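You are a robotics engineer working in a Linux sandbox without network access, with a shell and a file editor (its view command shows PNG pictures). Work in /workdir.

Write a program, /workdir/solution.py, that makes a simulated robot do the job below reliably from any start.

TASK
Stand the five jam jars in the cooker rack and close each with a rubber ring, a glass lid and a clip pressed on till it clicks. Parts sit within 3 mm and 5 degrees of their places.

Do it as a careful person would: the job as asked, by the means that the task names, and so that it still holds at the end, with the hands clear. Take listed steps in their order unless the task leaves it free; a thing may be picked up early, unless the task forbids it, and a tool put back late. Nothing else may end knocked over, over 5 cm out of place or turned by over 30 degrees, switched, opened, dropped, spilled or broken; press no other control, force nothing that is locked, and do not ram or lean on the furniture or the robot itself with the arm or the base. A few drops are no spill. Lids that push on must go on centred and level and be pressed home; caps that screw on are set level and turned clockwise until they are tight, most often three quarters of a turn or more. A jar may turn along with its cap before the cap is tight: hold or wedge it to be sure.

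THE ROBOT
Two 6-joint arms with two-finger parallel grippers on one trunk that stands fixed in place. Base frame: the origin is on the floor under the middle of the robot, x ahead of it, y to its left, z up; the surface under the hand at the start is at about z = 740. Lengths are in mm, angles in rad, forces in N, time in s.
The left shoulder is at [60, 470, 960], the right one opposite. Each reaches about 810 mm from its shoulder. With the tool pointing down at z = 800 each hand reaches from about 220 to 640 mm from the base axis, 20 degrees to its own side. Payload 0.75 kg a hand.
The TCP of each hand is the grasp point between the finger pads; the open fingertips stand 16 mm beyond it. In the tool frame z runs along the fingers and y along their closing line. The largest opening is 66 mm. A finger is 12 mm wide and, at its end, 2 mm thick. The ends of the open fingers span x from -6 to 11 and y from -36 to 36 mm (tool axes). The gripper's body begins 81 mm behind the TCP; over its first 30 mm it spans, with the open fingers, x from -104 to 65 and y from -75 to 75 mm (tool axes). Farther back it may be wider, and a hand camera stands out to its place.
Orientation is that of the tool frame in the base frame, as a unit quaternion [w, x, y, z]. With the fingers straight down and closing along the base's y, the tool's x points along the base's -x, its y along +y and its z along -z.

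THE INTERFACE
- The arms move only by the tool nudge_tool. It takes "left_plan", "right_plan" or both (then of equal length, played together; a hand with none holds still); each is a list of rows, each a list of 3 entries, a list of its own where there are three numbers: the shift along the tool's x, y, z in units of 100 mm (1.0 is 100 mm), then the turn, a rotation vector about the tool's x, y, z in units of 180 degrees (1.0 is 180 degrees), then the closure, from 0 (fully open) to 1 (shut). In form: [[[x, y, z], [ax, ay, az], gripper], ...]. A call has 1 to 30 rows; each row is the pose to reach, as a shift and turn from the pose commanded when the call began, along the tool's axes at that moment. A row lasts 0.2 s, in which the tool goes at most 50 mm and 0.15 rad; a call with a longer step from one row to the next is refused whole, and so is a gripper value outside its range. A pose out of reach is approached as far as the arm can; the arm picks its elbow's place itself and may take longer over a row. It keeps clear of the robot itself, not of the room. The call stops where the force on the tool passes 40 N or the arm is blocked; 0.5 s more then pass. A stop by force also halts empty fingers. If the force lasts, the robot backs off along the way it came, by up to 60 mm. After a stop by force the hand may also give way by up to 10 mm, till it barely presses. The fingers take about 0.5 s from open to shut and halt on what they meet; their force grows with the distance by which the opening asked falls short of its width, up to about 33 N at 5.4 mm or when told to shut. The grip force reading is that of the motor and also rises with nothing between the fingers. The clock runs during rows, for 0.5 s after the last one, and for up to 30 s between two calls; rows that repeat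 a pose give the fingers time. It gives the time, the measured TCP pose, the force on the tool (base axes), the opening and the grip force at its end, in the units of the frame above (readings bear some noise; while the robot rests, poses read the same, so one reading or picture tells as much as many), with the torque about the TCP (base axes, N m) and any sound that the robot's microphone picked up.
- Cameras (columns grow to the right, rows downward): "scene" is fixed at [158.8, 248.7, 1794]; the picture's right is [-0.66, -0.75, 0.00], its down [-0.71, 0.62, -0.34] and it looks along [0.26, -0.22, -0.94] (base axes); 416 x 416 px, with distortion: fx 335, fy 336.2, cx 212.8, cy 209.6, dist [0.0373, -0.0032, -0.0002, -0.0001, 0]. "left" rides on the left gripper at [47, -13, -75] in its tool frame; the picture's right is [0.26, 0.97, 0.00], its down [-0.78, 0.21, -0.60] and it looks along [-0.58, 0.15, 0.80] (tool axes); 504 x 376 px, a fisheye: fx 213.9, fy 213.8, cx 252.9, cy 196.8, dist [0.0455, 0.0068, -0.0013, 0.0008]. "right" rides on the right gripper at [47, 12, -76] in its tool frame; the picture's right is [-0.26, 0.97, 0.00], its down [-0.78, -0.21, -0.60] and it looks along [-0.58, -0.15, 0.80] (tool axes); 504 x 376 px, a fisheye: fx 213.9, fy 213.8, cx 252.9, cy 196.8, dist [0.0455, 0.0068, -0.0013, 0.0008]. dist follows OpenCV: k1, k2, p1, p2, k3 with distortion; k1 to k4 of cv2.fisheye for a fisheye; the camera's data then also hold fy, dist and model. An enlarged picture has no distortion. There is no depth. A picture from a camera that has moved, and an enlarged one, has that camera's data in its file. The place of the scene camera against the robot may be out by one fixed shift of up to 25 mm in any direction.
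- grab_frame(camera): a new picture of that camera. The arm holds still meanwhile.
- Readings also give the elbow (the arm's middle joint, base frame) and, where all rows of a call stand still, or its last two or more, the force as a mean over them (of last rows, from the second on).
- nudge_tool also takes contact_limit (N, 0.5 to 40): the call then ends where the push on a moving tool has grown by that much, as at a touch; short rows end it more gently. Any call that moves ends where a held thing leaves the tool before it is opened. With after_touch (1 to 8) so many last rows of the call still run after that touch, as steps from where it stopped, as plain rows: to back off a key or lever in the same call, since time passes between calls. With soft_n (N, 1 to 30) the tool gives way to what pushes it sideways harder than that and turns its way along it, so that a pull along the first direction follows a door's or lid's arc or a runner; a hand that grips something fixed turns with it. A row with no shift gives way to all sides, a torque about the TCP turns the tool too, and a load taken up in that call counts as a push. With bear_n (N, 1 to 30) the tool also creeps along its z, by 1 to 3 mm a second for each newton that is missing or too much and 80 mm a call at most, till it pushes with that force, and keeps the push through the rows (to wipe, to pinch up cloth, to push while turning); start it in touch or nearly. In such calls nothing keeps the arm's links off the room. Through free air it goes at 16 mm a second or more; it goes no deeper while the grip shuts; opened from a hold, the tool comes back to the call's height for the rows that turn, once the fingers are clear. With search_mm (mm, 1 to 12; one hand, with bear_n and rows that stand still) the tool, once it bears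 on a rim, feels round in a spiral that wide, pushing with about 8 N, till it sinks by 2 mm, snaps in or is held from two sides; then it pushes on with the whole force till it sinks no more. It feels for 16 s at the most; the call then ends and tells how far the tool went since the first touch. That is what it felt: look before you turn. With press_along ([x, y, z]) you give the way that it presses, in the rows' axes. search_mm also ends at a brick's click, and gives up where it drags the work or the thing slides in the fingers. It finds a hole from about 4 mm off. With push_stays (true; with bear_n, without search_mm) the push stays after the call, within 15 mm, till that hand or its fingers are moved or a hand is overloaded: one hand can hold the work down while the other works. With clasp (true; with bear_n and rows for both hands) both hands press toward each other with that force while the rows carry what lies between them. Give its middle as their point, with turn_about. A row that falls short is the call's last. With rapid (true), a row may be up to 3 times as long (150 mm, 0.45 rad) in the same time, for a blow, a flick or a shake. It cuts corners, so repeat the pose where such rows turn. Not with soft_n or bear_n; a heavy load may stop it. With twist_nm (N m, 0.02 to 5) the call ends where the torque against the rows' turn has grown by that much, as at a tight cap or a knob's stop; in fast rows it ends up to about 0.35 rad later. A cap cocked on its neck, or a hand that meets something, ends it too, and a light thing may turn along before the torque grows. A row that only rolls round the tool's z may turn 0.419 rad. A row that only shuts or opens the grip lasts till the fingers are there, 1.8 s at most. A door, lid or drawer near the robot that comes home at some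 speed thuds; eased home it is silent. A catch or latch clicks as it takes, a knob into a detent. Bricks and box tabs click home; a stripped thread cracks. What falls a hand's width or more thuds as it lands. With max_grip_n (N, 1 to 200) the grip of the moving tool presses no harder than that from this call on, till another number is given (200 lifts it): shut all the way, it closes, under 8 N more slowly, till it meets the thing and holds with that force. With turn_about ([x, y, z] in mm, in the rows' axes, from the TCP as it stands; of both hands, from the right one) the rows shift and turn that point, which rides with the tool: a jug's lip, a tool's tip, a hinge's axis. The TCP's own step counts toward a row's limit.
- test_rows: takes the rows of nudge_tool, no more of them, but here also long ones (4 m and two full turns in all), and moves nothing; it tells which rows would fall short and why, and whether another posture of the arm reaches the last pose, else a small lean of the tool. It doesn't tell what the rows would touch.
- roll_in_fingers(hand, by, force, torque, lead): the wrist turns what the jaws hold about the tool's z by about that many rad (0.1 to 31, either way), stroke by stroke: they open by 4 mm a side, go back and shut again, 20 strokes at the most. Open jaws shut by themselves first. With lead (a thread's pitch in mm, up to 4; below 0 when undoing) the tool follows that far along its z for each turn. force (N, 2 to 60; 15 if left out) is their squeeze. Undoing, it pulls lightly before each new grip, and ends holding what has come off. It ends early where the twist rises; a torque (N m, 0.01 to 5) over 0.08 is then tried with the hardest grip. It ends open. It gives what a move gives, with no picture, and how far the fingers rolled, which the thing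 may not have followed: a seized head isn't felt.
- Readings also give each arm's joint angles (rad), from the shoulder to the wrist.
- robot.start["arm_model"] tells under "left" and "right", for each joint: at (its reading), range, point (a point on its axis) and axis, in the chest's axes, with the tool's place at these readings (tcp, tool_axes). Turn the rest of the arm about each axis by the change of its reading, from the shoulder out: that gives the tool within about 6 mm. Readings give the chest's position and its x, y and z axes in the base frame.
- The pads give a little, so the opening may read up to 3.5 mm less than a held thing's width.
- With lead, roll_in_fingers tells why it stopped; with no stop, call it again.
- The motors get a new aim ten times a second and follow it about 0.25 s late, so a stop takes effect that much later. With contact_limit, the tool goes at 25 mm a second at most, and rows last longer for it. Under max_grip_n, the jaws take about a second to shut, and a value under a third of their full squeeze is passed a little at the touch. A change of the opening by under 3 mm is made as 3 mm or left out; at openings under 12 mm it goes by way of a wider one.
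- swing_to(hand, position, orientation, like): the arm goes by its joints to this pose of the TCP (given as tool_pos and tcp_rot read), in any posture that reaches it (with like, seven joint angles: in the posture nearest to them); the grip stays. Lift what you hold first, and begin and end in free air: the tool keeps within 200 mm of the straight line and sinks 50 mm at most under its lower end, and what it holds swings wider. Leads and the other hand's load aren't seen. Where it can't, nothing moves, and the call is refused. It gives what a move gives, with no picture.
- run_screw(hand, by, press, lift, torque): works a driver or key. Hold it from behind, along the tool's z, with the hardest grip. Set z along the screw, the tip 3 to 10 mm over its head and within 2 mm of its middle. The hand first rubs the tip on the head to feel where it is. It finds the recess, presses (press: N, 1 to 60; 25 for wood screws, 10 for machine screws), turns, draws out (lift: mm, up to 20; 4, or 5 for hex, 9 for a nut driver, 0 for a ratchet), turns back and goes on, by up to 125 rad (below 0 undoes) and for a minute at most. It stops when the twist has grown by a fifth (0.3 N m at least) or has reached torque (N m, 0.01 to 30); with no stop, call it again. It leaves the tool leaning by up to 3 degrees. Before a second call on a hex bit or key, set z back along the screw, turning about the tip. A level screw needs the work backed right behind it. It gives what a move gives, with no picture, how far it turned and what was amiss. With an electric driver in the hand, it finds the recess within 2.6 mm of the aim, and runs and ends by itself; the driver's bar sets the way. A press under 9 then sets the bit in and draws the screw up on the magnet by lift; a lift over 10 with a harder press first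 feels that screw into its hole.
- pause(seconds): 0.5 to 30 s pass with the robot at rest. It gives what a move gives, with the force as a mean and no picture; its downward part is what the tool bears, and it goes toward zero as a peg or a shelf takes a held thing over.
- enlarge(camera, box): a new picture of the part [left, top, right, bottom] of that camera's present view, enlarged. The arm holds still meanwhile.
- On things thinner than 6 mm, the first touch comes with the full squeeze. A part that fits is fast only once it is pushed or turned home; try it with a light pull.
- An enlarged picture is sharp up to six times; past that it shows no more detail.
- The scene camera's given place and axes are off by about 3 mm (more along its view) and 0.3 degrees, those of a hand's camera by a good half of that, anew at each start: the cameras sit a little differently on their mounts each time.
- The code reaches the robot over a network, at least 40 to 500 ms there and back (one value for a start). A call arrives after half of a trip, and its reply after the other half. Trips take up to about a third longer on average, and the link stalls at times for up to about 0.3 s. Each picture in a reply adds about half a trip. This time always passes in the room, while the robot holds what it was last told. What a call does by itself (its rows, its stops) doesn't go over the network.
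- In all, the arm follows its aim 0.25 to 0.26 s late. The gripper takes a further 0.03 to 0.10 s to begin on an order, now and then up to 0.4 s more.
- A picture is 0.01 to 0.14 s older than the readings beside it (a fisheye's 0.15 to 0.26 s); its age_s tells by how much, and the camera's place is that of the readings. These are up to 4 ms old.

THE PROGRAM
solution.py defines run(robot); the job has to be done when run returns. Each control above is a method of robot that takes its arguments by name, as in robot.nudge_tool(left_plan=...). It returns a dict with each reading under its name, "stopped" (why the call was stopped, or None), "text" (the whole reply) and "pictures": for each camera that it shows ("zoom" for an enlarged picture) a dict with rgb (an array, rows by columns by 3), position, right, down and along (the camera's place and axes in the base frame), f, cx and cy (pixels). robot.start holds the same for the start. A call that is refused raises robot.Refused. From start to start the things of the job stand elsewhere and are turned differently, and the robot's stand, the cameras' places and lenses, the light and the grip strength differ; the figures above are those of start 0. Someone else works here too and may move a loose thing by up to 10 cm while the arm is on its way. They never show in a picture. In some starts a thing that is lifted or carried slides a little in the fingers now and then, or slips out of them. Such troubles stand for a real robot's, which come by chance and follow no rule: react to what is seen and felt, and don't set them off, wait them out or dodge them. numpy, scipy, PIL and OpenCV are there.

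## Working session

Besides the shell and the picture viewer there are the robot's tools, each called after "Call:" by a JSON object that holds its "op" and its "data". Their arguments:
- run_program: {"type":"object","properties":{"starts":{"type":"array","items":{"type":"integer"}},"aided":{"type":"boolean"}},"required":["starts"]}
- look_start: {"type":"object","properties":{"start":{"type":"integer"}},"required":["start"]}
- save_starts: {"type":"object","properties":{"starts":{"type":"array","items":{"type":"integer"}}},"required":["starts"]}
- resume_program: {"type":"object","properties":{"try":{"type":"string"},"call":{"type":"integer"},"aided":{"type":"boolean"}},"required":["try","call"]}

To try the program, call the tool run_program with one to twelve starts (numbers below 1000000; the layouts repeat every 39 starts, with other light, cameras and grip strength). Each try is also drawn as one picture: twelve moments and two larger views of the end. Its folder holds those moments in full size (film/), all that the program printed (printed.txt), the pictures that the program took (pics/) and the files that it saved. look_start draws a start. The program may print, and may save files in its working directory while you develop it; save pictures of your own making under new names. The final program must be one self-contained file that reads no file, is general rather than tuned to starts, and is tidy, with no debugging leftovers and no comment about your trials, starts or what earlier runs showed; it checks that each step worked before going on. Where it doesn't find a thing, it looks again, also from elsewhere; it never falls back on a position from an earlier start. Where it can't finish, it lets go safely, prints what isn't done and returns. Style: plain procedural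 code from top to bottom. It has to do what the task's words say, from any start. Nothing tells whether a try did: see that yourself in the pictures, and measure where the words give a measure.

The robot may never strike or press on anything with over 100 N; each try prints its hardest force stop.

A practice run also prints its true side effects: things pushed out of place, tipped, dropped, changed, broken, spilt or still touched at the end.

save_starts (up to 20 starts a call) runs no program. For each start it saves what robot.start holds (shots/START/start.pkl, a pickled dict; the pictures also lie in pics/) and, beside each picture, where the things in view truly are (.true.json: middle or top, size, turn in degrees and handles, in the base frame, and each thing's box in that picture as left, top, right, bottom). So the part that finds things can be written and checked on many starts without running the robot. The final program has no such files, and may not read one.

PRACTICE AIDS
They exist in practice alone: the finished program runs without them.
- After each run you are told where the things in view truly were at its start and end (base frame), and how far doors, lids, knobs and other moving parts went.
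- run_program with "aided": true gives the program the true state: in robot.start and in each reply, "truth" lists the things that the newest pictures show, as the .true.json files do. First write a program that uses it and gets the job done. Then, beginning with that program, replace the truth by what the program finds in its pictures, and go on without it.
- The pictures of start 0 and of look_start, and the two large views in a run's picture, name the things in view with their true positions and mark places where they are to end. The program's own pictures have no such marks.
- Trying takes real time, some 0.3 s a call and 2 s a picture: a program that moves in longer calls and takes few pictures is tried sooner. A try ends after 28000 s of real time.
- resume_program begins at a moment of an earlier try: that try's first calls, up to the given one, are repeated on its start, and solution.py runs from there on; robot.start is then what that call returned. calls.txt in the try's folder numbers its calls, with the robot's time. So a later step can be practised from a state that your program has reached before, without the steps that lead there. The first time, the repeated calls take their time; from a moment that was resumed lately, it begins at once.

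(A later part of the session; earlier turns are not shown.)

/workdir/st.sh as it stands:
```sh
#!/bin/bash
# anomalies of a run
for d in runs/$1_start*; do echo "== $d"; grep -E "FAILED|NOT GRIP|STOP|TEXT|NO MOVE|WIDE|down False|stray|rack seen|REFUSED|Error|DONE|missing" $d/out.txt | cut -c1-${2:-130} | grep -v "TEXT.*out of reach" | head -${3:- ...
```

```bash
cd /workdir; sed -i 's/|missing"/"/; s/rack seen|//' st.sh; ./st.sh 027 110 22 | sed 's/the held thing left.*/LEFT/'; grep -h missing runs/027*/out.txt | cut -c1-30 | paste -sd' '
```

```text
== runs/027_start1
[799] DONE [4, 4, 4, 4, 4]
== runs/027_start10
[783] DONE [4, 4, 4, 4, 4]
== runs/027_start11
[765] SWING REFUSED [ 0.5  0.4  1.7 -0.5  1.4  2.2]
[816] DONE [4, 4, 4, 4, 4]
== runs/027_start12
[872] SWING REFUSED [ 1.1  0.9  0.9 -0.9  1.   1.5]
[1023] DONE [3, 4, 4, 4, 4]
== runs/027_start13
[809] DONE [4, 4, 4, 4, 4]
== runs/027_start14
[405] STOP stopped in row 4 (right hand): LEFT
[405] PUT FAILED 0.0
[423]   stray ring 0.31 [ 608.8 -206.9  748.9] deg [ 12.  -57.7   0. ]
[436] NO MOVE ring [array([ 605.9, -208.8,  740. ])]
[766] DONE [4, 4, 4, 1, 4]
== runs/027_start15
[842] DONE [4, 4, 4, 4, 4]
== runs/027_start16
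[829] DONE [4, 4, 4, 4, 4]
== runs/027_start17
[180] SWING REFUSED [ 0.4  0.2  1.7 -0.3  0.1  0.2]
[325] STOP stopped in row 7 (right hand): LEFT
[325] PUT FAILED 0.0
[401] STOP stopped (right hand): LEFT
[401] PUT FAILED 0.0
[421]   stray ring 0.91 [421.5 -68.8 759.3] deg [11.1 13.8  0. ]
[431] NOT GRIPPED [ 0.2 -0.4 -1.2] F [-2.  -0.8  1.7]
[452] NOT GRIPPED [ 0.4  0.  -0.1] F [-1.1 -0.5  1.4]
[473] NOT GRIPPED [2.3 1.  0.9] F [-0.5 -0.2  1.2]
[493] NOT GRIPPED [-0.3 -0.6 -0.4] F [ 0.1 -0.1  1.6]
[885] SWING REFUSED [ 1.   0.2  2.2  1.4 -0.4 -1. ]
[1045] DONE [4, 4, 3, 4, 4]
== runs/027_start4
[149] SWING REFUSED [ 0.8  0.2  1.9 -0.5  1.3  2.3]
[186] down False miss [-2.2  3.  15.3] F [-5.5  7.8 -1.8] 55.0
[867] DONE [4, 4, 4, 4, 4]
== runs/027_start8
[381] NOT GRIPPED [0.4 2.7 5.7] F [2.1 3.5 6.6]
[399] NOT GRIPPED [ 1.1 -2.7  9.2] F [-5.6  4.5  9.3]
[893] SWING REFUSED [ 0.1  0.6  1.5  0.5  1.6 -2.4]
[939] DONE [4, 4, 4, 4, 4]
== runs/027_start9
[377] down False miss [1.4 2.7 5. ] F [-1.1 -1.1  4.7] 12.4
[908] DONE [4, 4, 4, 4, 4]
[135] missing [0, 0, 0, 0] {'c [138] missing [0, 0, 0, 0] {'c [138] missing [0, 0, 0, 0] {'c [135] missing [0, 0, 0, 0] {'c [138] missing [0, 0, 0, 0] {'c [138] missing [0, 0, 0, 0] {'c [135] missing [0, 0, 0, 0] {'c [138] missing [0, 0, 0, 0] {'c [135] missing [0, 0, 0, 0] {'c [138] missing [0, 0, 0, 0] {'c [135] missing [0, 0, 0, 0] {'c [132] missing [0, 0, 0, 0] {'c
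```

```bash
cd /workdir && ls && wc -l src/*.py && ls runs | tail -30
```

```text
__pycache__
again_023_start2.pkl
again_023_start4.pkl
again_023_start6.pkl
body2.pkl
build.sh
cal.pkl
cal1.py
cal2.py
cal3.py
dev_base.py
dev_vis.py
exp
geo1.py
geo2.py
geo3.py
geo4.py
geo5.py
geo6.py
heldviews.pkl
lib0.py
mock.py
o1.txt
o2.txt
pics
rackviews.pkl
runs
shots
show.py
sol.py
solution.py
src
src_old1
src_old2
st.sh
start0
strays.pkl
t1.py
t10.py
t11.py
t12.py
t13.py
t14.py
t15.py
t15b.py
t16.py
t17.py
t18.py
t19.py
t2.py
t20.py
t21.py
t22.py
t23.py
t24.py
t25.py
t26.py
t27.py
t28.py
t29.py
t3.py
t30.py
t31.py
t32.py
t4.py
t5.py
t6.py
t7.py
t8.py
t9.py
v
  446 src/a_core.py
  147 src/b_rack.py
  222 src/c_parts.py
  194 src/d_world.py
   52 src/dev.py
  195 src/e_plan.py
  302 src/f_job.py
 1558 total
023_start6
024_start4
025_start0
025_start1
025_start2
025_start3
025_start4
025_start5
025_start6
025_start7
026_start0
026_start1
026_start2
026_start3
026_start4
026_start5
026_start6
026_start7
027_start1
027_start10
027_start11
027_start12
027_start13
027_start14
027_start15
027_start16
027_start17
027_start4
027_start8
027_start9
```

```bash
cd /workdir && cat src/a_core.py src/b_rack.py
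```

```text
"""Stand five jam jars in the cooker rack and close each with a ring, a lid and a clip."""
import cv2
import numpy as np
from scipy.optimize import least_squares
from scipy.spatial.transform import Rotation

# ---------------------------------------------------------------- geometry (mm, rad)

TABLE = 740.0
UP = np.array([0.0, 0.0, 1.0])
LEVEL = 0 * UP, np.eye(3)
SIDE = {"left": -1.0, "right": 1.0}
UPPER_ARM = np.array([60.0, 0.0, 300.0])
FOREARM = 300.0
HAND = 199.75
JOINT_LOW = np.array([-2.9, -1.7, 0.45, -2.0, -1.7, -2.95])
JOINT_HIGH = np.array([2.9, 1.22, 2.95, 2.0, 2.12, 2.95])
TRUNK_EDGE = np.array([168.0, 831.0])
HAND_BALLS = np.array([[0, -33, -3, 27], [0, 33, -3, 27], [0, -21, -76, 62], [0, 21, -76, 62], [-45, 0, -105, 66.0]])
USUAL_LAG = np.array([[0, -22, -9, 0, 0, 0], [5.5, 13, 5, 3, 2, 4]]).T * 1e-3


def turn(vector):
    return cv2.Rodrigues(np.asarray(vector, float))[0]


def turn_vector(matrix):
    return Rotation.from_matrix(matrix).as_rotvec()


def rot_y(angle):
    c, s = np.cos(angle), np.sin(angle)
    return np.array([[c, 0 * c, -s], [0 * c, 1 + 0 * c, 0 * c], [s, 0 * c, c]]).T


def rot_z(angle):
    c, s = np.cos(angle), np.sin(angle)
    return np.array([[c, s, 0 * c], [-s, c, 0 * c], [0 * c, 0 * c, 1 + 0 * c]]).T


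def undone(axes):
    return np.swapaxes(axes, -1, -2)


def wrap(angle):
    return (angle + np.pi) % (2 * np.pi) - np.pi


def heading(vector):
    return np.arctan2(vector[..., 1], vector[..., 0])


def flat(angle):
    return np.array([np.cos(angle), np.sin(angle), 0.0])


def at_height(point, z):
    return np.array([point[0], point[1], z], float)


def apart(a, b):
    return np.hypot(a[..., 0] - b[..., 0], a[..., 1] - b[..., 1])


def aim(azimuth, lean):
    """Tool axes with the fingers down, leaning by lean toward azimuth and closing level."""
    return rot_z(azimuth) @ rot_y(np.pi - lean)


def placed(pose, points):
    return pose[0] + np.asarray(points, float) @ pose[1].T


def composed(a, b):
    """Pose b, given in the frame of pose a. A pose is a place and a matrix of axes, or arrays of them."""
    return a[0] + (a[1] @ b[0][..., None])[..., 0], a[1] @ b[1]


def inverted(pose):
    return -pose[1].T @ pose[0], pose[1].T


def raised(pose, height):
    return pose[0] + height * UP, pose[1]


def moved(pose, change):
    """A pose after a shift and a turn along its own axes."""
    return composed(pose, (change[:3], turn(change[3:])))


def blend(a, b, part):
    return a[0] + (b[0] - a[0]) * part, turn(turn_vector(b[1] @ a[1].T) * part) @ a[1]


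def circle(centre, radius, count=24):
    angles = (np.arange(count) + 0.5) * 2 * np.pi / count
    return np.asarray(centre, float) + radius * np.stack([np.cos(angles), np.sin(angles), 0 * angles], 1)


# ---------------------------------------------------------------- arm model

def shoulder(hand):
    return np.array([60.0, -470.0 * SIDE[hand], 960.0])


def chain(hand, q, faults=None):
    """Frames before each joint and at the tool; faults holds a small shift and turn for each."""
    s = SIDE[hand]
    turns = [rot_z(s * q[0]), rot_y(q[1]), rot_y(q[2]), rot_z(s * q[3]), rot_y(q[4]), rot_z(s * q[5]), np.eye(3)]
    links = [0 * UP, UPPER_ARM, FOREARM * UP, 0 * UP, 0 * UP, HAND * UP, 0 * UP]
    place, axes, frames = shoulder(hand), np.eye(3), []
    for k in range(7):
        if faults is not None:
            place, axes = place + axes @ faults[k, :3], axes @ turn(faults[k, 3:])
        frames.append((place, axes))
        axes = axes @ turns[k]
        place = place + axes @ links[k]
    return frames


def tool_at(hand, q, faults=None):
    return chain(hand, q, faults)[-1]


def joints_for(hand, pose, like=None):
    """Joint angles for a pose as the motors read it, with the wrist turned as in like; out of reach, the arm is straight."""
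    s, upper, bend = SIDE[hand], np.linalg.norm(UPPER_ARM), np.arctan2(UPPER_ARM[0], UPPER_ARM[2])
    wrist = pose[0] - HAND * pose[1][..., 2] - shoulder(hand)
    elbow = np.arccos(np.clip(((wrist ** 2).sum(-1) - upper ** 2 - FOREARM ** 2) / (2 * upper * FOREARM), -1, 1))
    lift = np.arctan2(apart(wrist, 0 * UP), wrist[..., 2]) - np.arctan2(FOREARM * np.sin(elbow), upper + FOREARM * np.cos(elbow))
    m = np.moveaxis(undone(rot_z(heading(wrist)) @ rot_y(lift + elbow)) @ pose[1], (-2, -1), (0, 1))
    roll = 0.0 if like is None else s * like[3]
    sign = np.where(m[0, 2] * np.cos(roll) + m[1, 2] * np.sin(roll) > (-0.3 * abs(m[1, 2]) if like is None else 0), 1.0, -1.0)
    return np.array([s * heading(wrist), lift - bend, elbow + bend, s * np.arctan2(sign * m[1, 2], sign * m[0, 2]),
                     sign * np.arccos(np.clip(m[2, 2], -1, 1)), s * np.arctan2(sign * m[2, 1], -sign * m[2, 0])])


def finger_points(gap):
    """Points along the edges of one finger and then the other, in the tool frame."""
    return np.array([(x, s * y, 16 - back) for s in (-1, 1) for back in (0, 12, 28, 46, 66)
                     for x in (-1.35 - 0.36 * back, 9 + 0.1 * back) for y in (gap / 2, gap / 2 + 2 + min(0.55 * back, 30))])


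ARM = {}
HEARD = []
FAULT_SPREAD = np.array([[40, 40, 8, .006, .006, .08],
                         [1.5, 1.5, 1.5, .005, .025, .005],
                         [1.5, 1.5, 1.5, .005, .025, .005],
                         [2, 2, 1.5, .008, .008, .06],
                         [2, 2, 1.5, .005, .06, .005],
                         [1.5, 1.5, 1.5, .005, .005, .06],
                         [2, 2, 2, .004, .004, .004]])


def true_pose(hand):
    arm = ARM[hand]
    return tool_at(hand, arm["q"], arm["faults"])


def joints_to_reach(hand, pose, like=None, rounds=5):
    """What the joints must read for the tool to be truly at this pose."""
    q = joints_for(hand, pose, like)
    for _ in range(rounds):
        plain, real = tool_at(hand, q), tool_at(hand, q, ARM[hand]["faults"])
        q = joints_for(hand, (pose[0] + plain[0] - real[0], pose[1] @ undone(real[1]) @ plain[1]), like)
    return q


def joint_margin(hand, q):
    """How far the joints are from their limits, the wrist from being straight, and the hand from the robot's trunk."""
    place, axes = tool_at(hand, q)
    balls = place[..., None, :] + HAND_BALLS[:, :3] @ undone(axes)
    from_trunk = (np.linalg.norm(np.maximum(balls[..., ::2] - TRUNK_EDGE, 0), axis=-1) - HAND_BALLS[:, 3]).min(-1)
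    return np.min([np.minimum(q.T - JOINT_LOW, JOINT_HIGH - q.T).min(-1), abs(q[4]) - 0.22, (from_trunk - 8) / 150], 0)


def fit_faults(hand):
    """Fit the arm's faults to all poses at which its camera was truly located."""
    arm = ARM[hand]
    faults = arm["faults"].copy()
    for _ in range(5):
        rows, misses = [np.diag(1 / FAULT_SPREAD.ravel())], [-(faults / FAULT_SPREAD).ravel()]
        for q, seen in arm["located"]:
            frames = chain(hand, q, faults)
            place, axes = frames[-1]
            slope = np.hstack([np.block([[a, np.cross(a.T, place - p).T], [0 * a, a]]) for p, a in frames])
            weight = np.array([2.5, 2.5, 2.5, 500, 500, 500])
            miss = np.r_[seen[0] - place, turn_vector(seen[1] @ axes.T)] * weight
            trust = 1.0 if arm["rough"] else min(1.0, (4.0 / (np.linalg.norm(miss) + 1e-9)) ** 0.5)
            rows.append(trust * slope * weight[:, None])
            misses.append(trust * miss)
        faults += np.linalg.lstsq(np.vstack(rows), np.hstack(misses), rcond=None)[0].reshape(7, 6)
        arm["rough"] = False
    arm["faults"] = faults


# ---------------------------------------------------------------- motion

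def take_readings(reply):
    for hand in SIDE:
        w, x, y, z = reply[hand + "_tcp_rot"]
        read = np.array(reply[hand + "_tool_pos"], float), Rotation.from_quat([x, y, z, w]).as_matrix()
        ARM[hand].update(read=read, q=joints_for(hand, read, np.delete(reply[hand + "_joint angles"], 2)), gap=reply[hand + "_finger_gap"],
                         force=np.array(reply.get(hand + "_mean force", reply[hand + "_force"])))
    HEARD.extend(line for line in reply.get("text", "").splitlines() if line.startswith("heard"))
    return reply


def set_up_arms(robot):
    for hand in SIDE:
        ARM[hand] = dict(faults=np.zeros((7, 6)), located=[], views=[], rough=True, closure=0.0, parked=False, load=np.zeros((0, 3)),
                         lag=USUAL_LAG.copy(), doubt=np.array([np.eye(2) * 0.003 ** 2] * 6))
    take_readings(robot.start)
    for hand, arm in ARM.items():
        view = as_view(robot.start["pictures"][hand])
        place, axes = arm["sent"] = arm["read"]
        arm["lens"] = view
        arm["mount"] = axes.T @ (view["place"] - place), axes.T @ view["axes"]


def lag_scale(hand, q):
    """The shoulder sags and rubs the more, the farther out the wrist is."""
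    return np.array([1, max(apart(chain(hand, q)[4][0], shoulder(hand)), 220) / 520, 1, 1, 1, 1])


def lag_for(hand, q, way):
    """How far each joint's command must lead it; way runs from -1 (back) over 0 (at rest) to 1."""
    sag, rub = ARM[hand]["lag"].T
    return (sag + way * rub) * lag_scale(hand, q)


def learn_lag(hand, aimed, way):
    """Filter each driven joint's sag and friction from how far short of its command it came to rest."""
    arm = ARM[hand]
    seen = (aimed - arm["q"]) / lag_scale(hand, arm["q"])
    for j in np.flatnonzero(abs(way) == 1):
        slope, doubt = np.array([1, way[j]]), arm["doubt"][j]
        gain = doubt @ slope / (slope @ doubt @ slope + 0.0012 ** 2)
        arm["lag"][j] += gain * np.clip(seen[j] - slope @ arm["lag"][j], -0.015, 0.015)
        doubt -= np.outer(gain, slope @ doubt)
    arm["lag"] = np.clip(arm["lag"], USUAL_LAG - [0.022, 0.006], USUAL_LAG + [0.022, 0.006])


def send(robot, hand, poses, closures=None):
    """Play commanded poses, cut into rows that the robot accepts."""
    arm = ARM[hand]
    closures = closures or [arm["closure"]] * len(poses)
    steps, before = [], arm["sent"]
    for pose, closure in zip(poses, closures):
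        count = 1 + int(max(np.linalg.norm(pose[0] - before[0]) / 48, np.linalg.norm(turn_vector(pose[1] @ before[1].T)) / 0.14))
        steps += [(blend(before, pose, (k + 1) / count), closure) for k in range(count)]
        before = pose
    for first in range(0, len(steps), 30):
        place, axes = arm["sent"]
        part = steps[first:first + 30]
        rows = [[(axes.T @ (p - place) / 100).tolist(), (turn_vector(axes.T @ a) / np.pi).tolist(), float(c)] for (p, a), c in part]
        reply = take_readings(robot.nudge_tool(**{hand + "_plan": rows}))
        arm["sent"], arm["closure"] = part[-1]
        if "commanded pose is now the measured" in reply["text"]:
            arm["sent"] = arm["read"]
        if reply["stopped"]:
            break
    return reply


def follow(robot, hand, goals, step=35.0, touching=False):
    """Go through true poses on straight lines, leading each joint by its sag and friction."""
    arm = ARM[hand]
    before, first, poses = arm["read"], arm["q"], []
    q = first
    for goal in goals:
        goal = tool_at(hand, joints_to_reach(hand, goal, q))
        count = 1 + int(max(np.linalg.norm(goal[0] - before[0]) / step, np.linalg.norm(turn_vector(goal[1] @ before[1].T)) / 0.11))
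        for k in range(count):
            q, q_before = joints_for(hand, blend(before, goal, (k + 1) / count), q), q
            way = np.clip((q - q_before) * count / 0.0015, -1, 1)
            aimed = q + lag_for(hand, q, way)
            poses.append(tool_at(hand, aimed))
        before = goal
    waist_at_rest = tool_at(hand, q + lag_for(hand, q, way * [0, 1, 1, 1, 1, 1]))
    reply = send(robot, hand, poses + [poses[-1], waist_at_rest])
    arm["doubt"] += np.diag([1, 0.05]) * (0.0004 + min(0.003, 0.015 * abs(q - first).max())) ** 2
    if not (reply["stopped"] or touching or "out of reach" in reply["text"]) and abs(arm["q"][4]) > 0.2 and arm["q"][2] > 0.42:
        learn_lag(hand, aimed, way)
    return not reply["stopped"]


def by_wrist(hand, goal, point):
    """The goal, tilted a little about a point of the tool so that the wrist need only rise or sink."""
    target, lever = goal[0] + goal[1] @ point, goal[1] @ (point + HAND * UP)
    place, axes = true_pose(hand)
    wanted = target - place + HAND * axes[:, 2]
    wanted[2] = -np.sqrt(max(lever @ lever - wanted[:2] @ wanted[:2], 1))
    tilt = np.cross(lever, wanted) / (lever @ lever)
    axes = turn(tilt * min(1, 0.02 / (np.linalg.norm(tilt) + 1e-9))) @ goal[1]
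    return target - axes @ point, axes


def lower(robot, hand, goal, entry, point):
    """Come straight down to a pose, with a point of the tool in line from entry mm above it; False if held up or out of line."""
    def miss():
        return placed(true_pose(hand), point) - placed(goal, point)

    free = follow(robot, hand, [raised(goal, entry + 20)], 8)
    for height in entry + np.array([10, 1, 0, -1, -2]):
        if not free or (height <= entry and (apart(miss(), 0 * UP) < 0.9 or miss()[2] < entry - 1.5)):
            break
        free = follow(robot, hand, [by_wrist(hand, raised(goal, min(height, miss()[2] - 0.7)), point)], 4)
    free = free and apart(miss(), 0 * UP) < 3.5
    for height in np.linspace(entry, 0, 2 + int(entry // 13))[1:]:
        free = free and follow(robot, hand, [by_wrist(hand, raised(goal, height), point)], 4, touching=True) and miss()[2] < height + 5
    return free


def set_gap(robot, hand, gap):
    """Ask the fingers for this opening and wait for them."""
    closure = float(np.clip(1 - gap / 66.0, 0, 1))
    return send(robot, hand, [ARM[hand]["sent"]] * 3, [closure] * 3)


def swing(robot, hand, q):
    """Move the arm by its joints, through free air."""
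    arm = ARM[hand]
    q = q + lag_for(hand, q, np.sign(q - arm["q"]))
    place, axes = tool_at(hand, q)
    x, y, z, w = Rotation.from_matrix(axes).as_quat().tolist()
    try:
        reply = take_readings(robot.swing_to(hand=hand, position=place.tolist(), orientation=[w, x, y, z], like=np.insert(q, 2, 0).tolist()))
    except robot.Refused:
        say("SWING REFUSED", q)  #dev
        reply = send(robot, hand, [tool_at(hand, between) for between in np.linspace(arm["q"], q, 12)])
    arm["sent"] = arm["read"] if reply["stopped"] else (place, axes)
    arm["doubt"] += np.diag([1, 0.05]) * 0.003 ** 2
    arm["parked"] = False
    return not reply["stopped"] and not send(robot, hand, [arm["sent"]])["stopped"]


# ---------------------------------------------------------------- cameras

def as_view(picture):
    return dict(picture, place=np.array(picture["position"], float),
                axes=turn(turn_vector(np.array([picture["right"], picture["down"], picture["along"]], float).T)))


def project(view, points):
    d = (np.asarray(points, float) - view["place"]) @ view["axes"]
    k = view.get("dist")
    if view.get("model") == "fisheye":
        radius = np.hypot(d[..., 0], d[..., 1]) + 1e-9
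        angle = np.arctan2(radius, d[..., 2])
        gain = angle * np.polyval([k[3], k[2], k[1], k[0], 1], angle ** 2) / radius
    else:
        gain = 1 / np.maximum(d[..., 2], 1e-3)
        if k is not None:
            gain = gain * np.polyval([k[1], k[0], 1], np.minimum((d[..., 0] ** 2 + d[..., 1] ** 2) * gain ** 2, 2))
    return np.stack([view["cx"] + view["f"] * gain * d[..., 0], view["cy"] + view.get("fy", view["f"]) * gain * d[..., 1]], -1)


def seen_from(view, hand, pose):
    """The same picture with its camera put where it is when the tool has this pose."""
    place, axes = ARM[hand]["mount"]
    return dict(view, place=pose[0] + pose[1] @ place, axes=pose[1] @ axes)


def tool_of(view, hand):
    place, axes = ARM[hand]["mount"]
    tool_axes = view["axes"] @ axes.T
    return view["place"] - tool_axes @ place, tool_axes


def look(robot, hand, points, margin=8):
    """An enlarged picture of these points from the hand's camera, at its true place."""
    pixels = project(seen_from(ARM[hand]["lens"], hand, true_pose(hand)), points)
    low = np.clip(pixels.min(0) - margin, [45, 0], [420, 330])
    high = np.clip(pixels.max(0) + margin, low + 30, [460, 375])
    view = as_view(robot.enlarge(camera=hand, box=[int(v) for v in (*low, *high)])["pictures"]["zoom"])
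    arm = ARM[hand]
    q = joints_for(hand, (arm["read"][0], view["axes"] @ arm["mount"][1].T), arm["q"])
    hidden = np.zeros(view["rgb"].shape[:2], np.float32)
    for finger in finger_points(arm["gap"]).reshape(2, -1, 3):
        cv2.fillConvexPoly(hidden, cv2.convexHull(project(seen_from(view, hand, LEVEL), finger).clip(-9999, 9999).astype(np.int32)), 1)
    return dict(seen_from(view, hand, tool_at(hand, q, arm["faults"])), hand=hand, q=q, fingers=hidden)


def sample(image, pixels):
    grid = pixels.reshape(-1, pixels.shape[-2], 2).astype(np.float32)
    values = cv2.remap(image, grid[..., 0], grid[..., 1], cv2.INTER_LINEAR, borderMode=cv2.BORDER_CONSTANT, borderValue=[np.nan] * 4)
    return values.reshape(pixels.shape[:-1] + image.shape[2:])


def plan_grid(centre, half, grain):
    steps = np.arange(-half, half + grain / 2, grain)
    x, y = np.meshgrid(steps, steps, indexing="ij")
    return np.stack([x, y, 0 * x], -1) + centre


def brightness(view, blur=0.7):
    return cv2.GaussianBlur(view["rgb"].astype(np.float32).mean(2), (0, 0), blur)


def log_colours(view, blur=0.8):
    return np.log(cv2.GaussianBlur(view["rgb"].astype(np.float32), (0, 0), blur) + 20)


def is_table(colours):
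    return colours[..., 0] - colours[..., 1] < -0.17


def shifted(view, change):
    return dict(view, place=view["place"] + change[:3], axes=turn(change[3:]) @ view["axes"])


def outline_pixels(view, points, along, outward):
    """Pixels of outline points, and the unit normals there that point outward."""
    pixels = project(view, points)
    step = project(view, points + 0.1 * along) - pixels
    normals = np.stack([step[:, 1], -step[:, 0]], 1)
    normals /= np.linalg.norm(normals, axis=1)[:, None] + 1e-12
    side = ((project(view, points + 0.1 * outward) - pixels) * normals).sum(1)
    return pixels, normals * np.where(side > 0, 1, -1)[:, None]


def find_edges(image, pixels, normals, reach, least, ridge=False):
    """Along each normal, where the image falls most steeply, or where it has a thin bright line."""
    offsets = np.arange(-reach - 2, reach + 2.01, 0.5)
    values = sample(image, pixels[:, None] + normals[:, None] * offsets[None, :, None])
    if ridge:
        strength = values[:, 4:-4] - np.maximum(values[:, :-8], values[:, 8:])
    else:
        strength = values[:, 2:-6] - values[:, 6:-2]
    strength, offsets = np.nan_to_num(strength), offsets[4:-4]
    best = np.argmax(strength * (1 - 0.4 * (offsets / reach) ** 2), 1)
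    inner = np.clip(best, 1, len(offsets) - 2)
    a, b, c = (strength[np.arange(len(pixels)), inner + k] for k in (-1, 0, 1))
    offset = offsets[inner] + 0.5 * np.clip(0.5 * (a - c) / np.minimum(a - 2 * b + c, -1e-6), -1, 1)
    return pixels + normals * offset[:, None], (best == inner) & (b > least)


def round_outline(centre, radius, count, sign=1):
    outward = circle(0 * UP, 1, count)
    return centre + radius * outward, np.cross(UP, outward), sign * outward


def joined(outlines):
    return [np.vstack(part) for part in zip(*outlines)]


# ---------------------------------------------------------------- the rack as a landmark

PLATE = TABLE + 8.0
PLATE_RADIUS = 112.85
SOCKET_TOP = PLATE + 16.0
SOCKETS = np.array([76 * flat(np.pi / 2 + k * 2 * np.pi / 5) for k in range(5)])
HOLES = np.vstack([SOCKETS * 16 / 76, SOCKETS * 34 / 76, -SOCKETS * 34 / 76])
HANDLES = np.array([119 * flat(np.radians(angle)) for angle in (-6.5, -173.5)])
RACK = {}


def on_rack(points):
    return RACK["centre"] + np.asarray(points, float) @ rot_z(RACK["yaw"]).T


def match_holes(view, near, within, yaws):
    """Match the rack's holes near a point; gives their model points, where they seem to be, and the rack's yaw."""
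    grid = plan_grid(near, within, 0.7)
    plan = cv2.GaussianBlur(np.nan_to_num(sample(view["rgb"].astype(np.float32).min(2), project(view, grid))), (0, 0), 1.5)
    around = np.min([np.roll(plan, np.round(8 * flat(a)[:2]).astype(int), (0, 1)) for a in np.arange(8) * np.pi / 4], 0)
    depth = np.clip(around - plan, 0, None)
    peaks = np.argwhere((depth == cv2.dilate(depth, np.ones((11, 11)))) & (depth > 12))
    peaks = peaks[np.argsort(-depth[tuple(peaks.T)])[:25]]
    if len(peaks) < 7:
        return None
    spots = grid[tuple(peaks.T)]
    best = 0.0, None, None
    for yaw in yaws:
        for size in (0.9, 0.95, 1, 1.05, 1.1):
            pattern = size * HOLES @ rot_z(yaw).T
            tries = pattern[None, None] + (spots[:, None] - pattern[None, :5])[:, :, None]
            gaps = np.linalg.norm(tries.reshape(-1, 15, 1, 3) - spots, axis=3)
            scores = np.exp(-gaps.min(2) ** 2 / 18).sum(1)
            if scores.max() > best[0]:
                best = scores.max(), gaps[scores.argmax()], yaw
    found = best[1].min(1) < 6
    if found.sum() < 9:
        return None
    return HOLES[found], spots[best[1].argmin(1)[found]], best[2]


def locate_on_rack(view, spread, reaches):
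    """Shift the view's camera till the plate's edge and holes fit; also gives how many points of each fit."""
    image = brightness(view)
    points, along, outward = joined([round_outline(RACK["centre"], PLATE_RADIUS, 120)]
                                    + [round_outline(hole, 2.8, 8, -1) for hole in on_rack(HOLES)])
    change, scale = np.zeros(6), np.r_[[spread] * 3, [spread / 200] * 3]
    for reach in reaches:
        pixels, normals = outline_pixels(shifted(view, change), points, along, outward)
        edges, good = find_edges(image, pixels, normals, reach, 12)
        edges[120:], good[120:] = find_edges(image, pixels[120:], normals[120:], min(reach, 4), 12)

        def misses(change):
            return ((project(shifted(view, change), points) - edges) * normals).sum(1)

        change = least_squares(lambda c: np.r_[misses(c)[good], 0.3 * c / scale], change, loss="cauchy",
                               f_scale=max(0.3, reach / 8), x_scale=scale).x
    fits = good & (abs(misses(change)) < 0.7)
    return shifted(view, change), fits[:120].sum(), fits[120:].sum()


def locate_afresh(view):
    """The true place of a camera that sees the empty rack and may be centimetres off."""
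    match = match_holes(view, RACK["centre"], 110, RACK["yaw"] + np.radians([-12, -8, -4, 0, 4, 8, 12]))
    if match is None:
        return None
    change = least_squares(lambda c: np.r_[(project(shifted(view, c), on_rack(match[0])) - project(view, match[1])).ravel(), c[:3] / 8, c[3:] / 0.06],
                           np.zeros(6), loss="soft_l1", x_scale=[1, 1, 1, .01, .01, .01]).x
    view, on_edge, on_holes = locate_on_rack(shifted(view, change), 30, (14, 7, 3, 2))
    return view if on_edge > 55 and on_holes > 70 else None


def pose_looking_at(hand, point, azimuth, lean, distance, high=0.42, roll=0.0):
    """A tool pose whose camera has the point this far away, high above the picture's middle."""
    axes = aim(azimuth, lean) @ rot_z(roll)
    place, camera_axes = ARM[hand]["mount"]
    ray = axes @ camera_axes @ [0, -np.sin(high), np.cos(high)]
    return point - distance * ray - axes @ place, axes


def vantage(hand, point, distance, swivel=0.0, lean=0.15, high=0.42, roll=0.0):
    """The most upright pose in easy reach from which the hand's camera sees the point, or None."""
    azimuth = heading(point - shoulder(hand)) + swivel
    for lean in np.r_[np.arange(lean, 1.0, 0.09), np.arange(lean, -0.3, -0.09)]:
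        pose = pose_looking_at(hand, point, azimuth, lean, distance, high, roll)
        if joint_margin(hand, joints_to_reach(hand, pose)) > 0.05:
            return pose
    return None


def find_rack(robot):
    """Look over the table's middle till the rack's pattern of holes shows."""
    for hand, x, y in (("left", 480, 0), ("right", 480, 0), ("left", 480, 180), ("right", 480, -180), ("left", 360, 0), ("right", 600, 0)):
        spot = np.array([x, y, PLATE])
        swing(robot, hand, joints_to_reach(hand, vantage(hand, spot, 340, lean=0.3)))
        match = match_holes(look(robot, hand, circle(spot, 190)), spot, 200, np.radians(np.arange(-126, -54, 4)))
        if match is not None:
            RACK.update(centre=(match[1] - match[0] @ rot_z(match[2]).T).mean(0), yaw=match[2])
            return hand
        park(robot, hand)
    return None


def measure_fingers(robot, hand):
    """See where the open fingertips truly are against the camera, and put the TCP there."""
    arm = ARM[hand]
    outlines = [line_outline(np.array([[9, s * 32.85, 16], [-1.35, s * 32.85, 16], [-10.9, s * 35.6, -10]]), 0.8) for s in (-1, 1)]
    view = look(robot, hand, placed(true_pose(hand), joined(outlines)[0]), 20)
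    view = dict(seen_from(view, hand, LEVEL), fingers=0 * view["fingers"])
    (shift, _), found = fit_outline(view, joined(outlines), (-arm["faults"][6, :3], np.eye(3)), [3, 3, 4, 0, 0, 0])
    if found > 0.6:
        arm["mount"] = arm["mount"][0] - shift, arm["mount"][1]
        arm["located"] = [(q, (placed(seen, shift), seen[1])) for q, seen in arm["located"]]
        arm["faults"][6, :3] += shift
    return found > 0.6


def calibrate(robot, hand):
    """Look at the rack from many postures, and learn how the arm differs from its readings."""
    arm = ARM[hand]
    for swivel, lean, distance, roll in ((0, 10, 300, 0), (0, 35, 270, 0), (35, 30, 300, 0), (60, 25, 290, 0), (20, 15, 260, 60),
                                         (0, 40, 350, 0), (-35, 30, 300, 0), (-60, 25, 290, 0), (-20, 15, 260, -60), (0, 25, 240, 0)):
        pose = vantage(hand, RACK["centre"], distance, np.radians(swivel), np.radians(lean), roll=np.radians(roll))
        if pose is None or pose[0][2] < TABLE + 125:
            continue
        swing(robot, hand, joints_to_reach(hand, pose))
        view = locate_afresh(look(robot, hand, circle(RACK["centre"], 115), 25 if arm["rough"] else 8))
        if view is not None:
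            arm["located"].append((view["q"], tool_of(view, hand)))
            arm["views"].append(view)
            fit_faults(hand)
    return len(arm["located"]) >= 4


def find_handles(views):
    """Turn the rack's frame by fifths till its handles' posts stand out from what is on both sides of them."""
    fifths = np.arange(5) * 2 * np.pi / 5
    posts = np.array([(114 + 0.3 * z) * flat(heading(handle) + side) + z * UP for handle in HANDLES for side in (-0.1, 0.1) for z in range(8, 28, 3)])
    posts, score = on_rack(posts @ undone(rot_z(fifths))), 0
    for view in views:
        side = 4.5 * np.cross(posts - view["place"], UP) / apart(posts, view["place"])[..., None]
        left, post, right = (sample(log_colours(view), project(view, posts + k * side)) for k in (-1, 0, 1))
        standing_out = np.linalg.norm(post - left, axis=2) + np.linalg.norm(post - right, axis=2) - 2 * np.linalg.norm(left - right, axis=2)
        score += np.clip(np.nan_to_num(standing_out), 0, 0.4).mean(1)
    RACK["yaw"] += fifths[score.argmax()]
```

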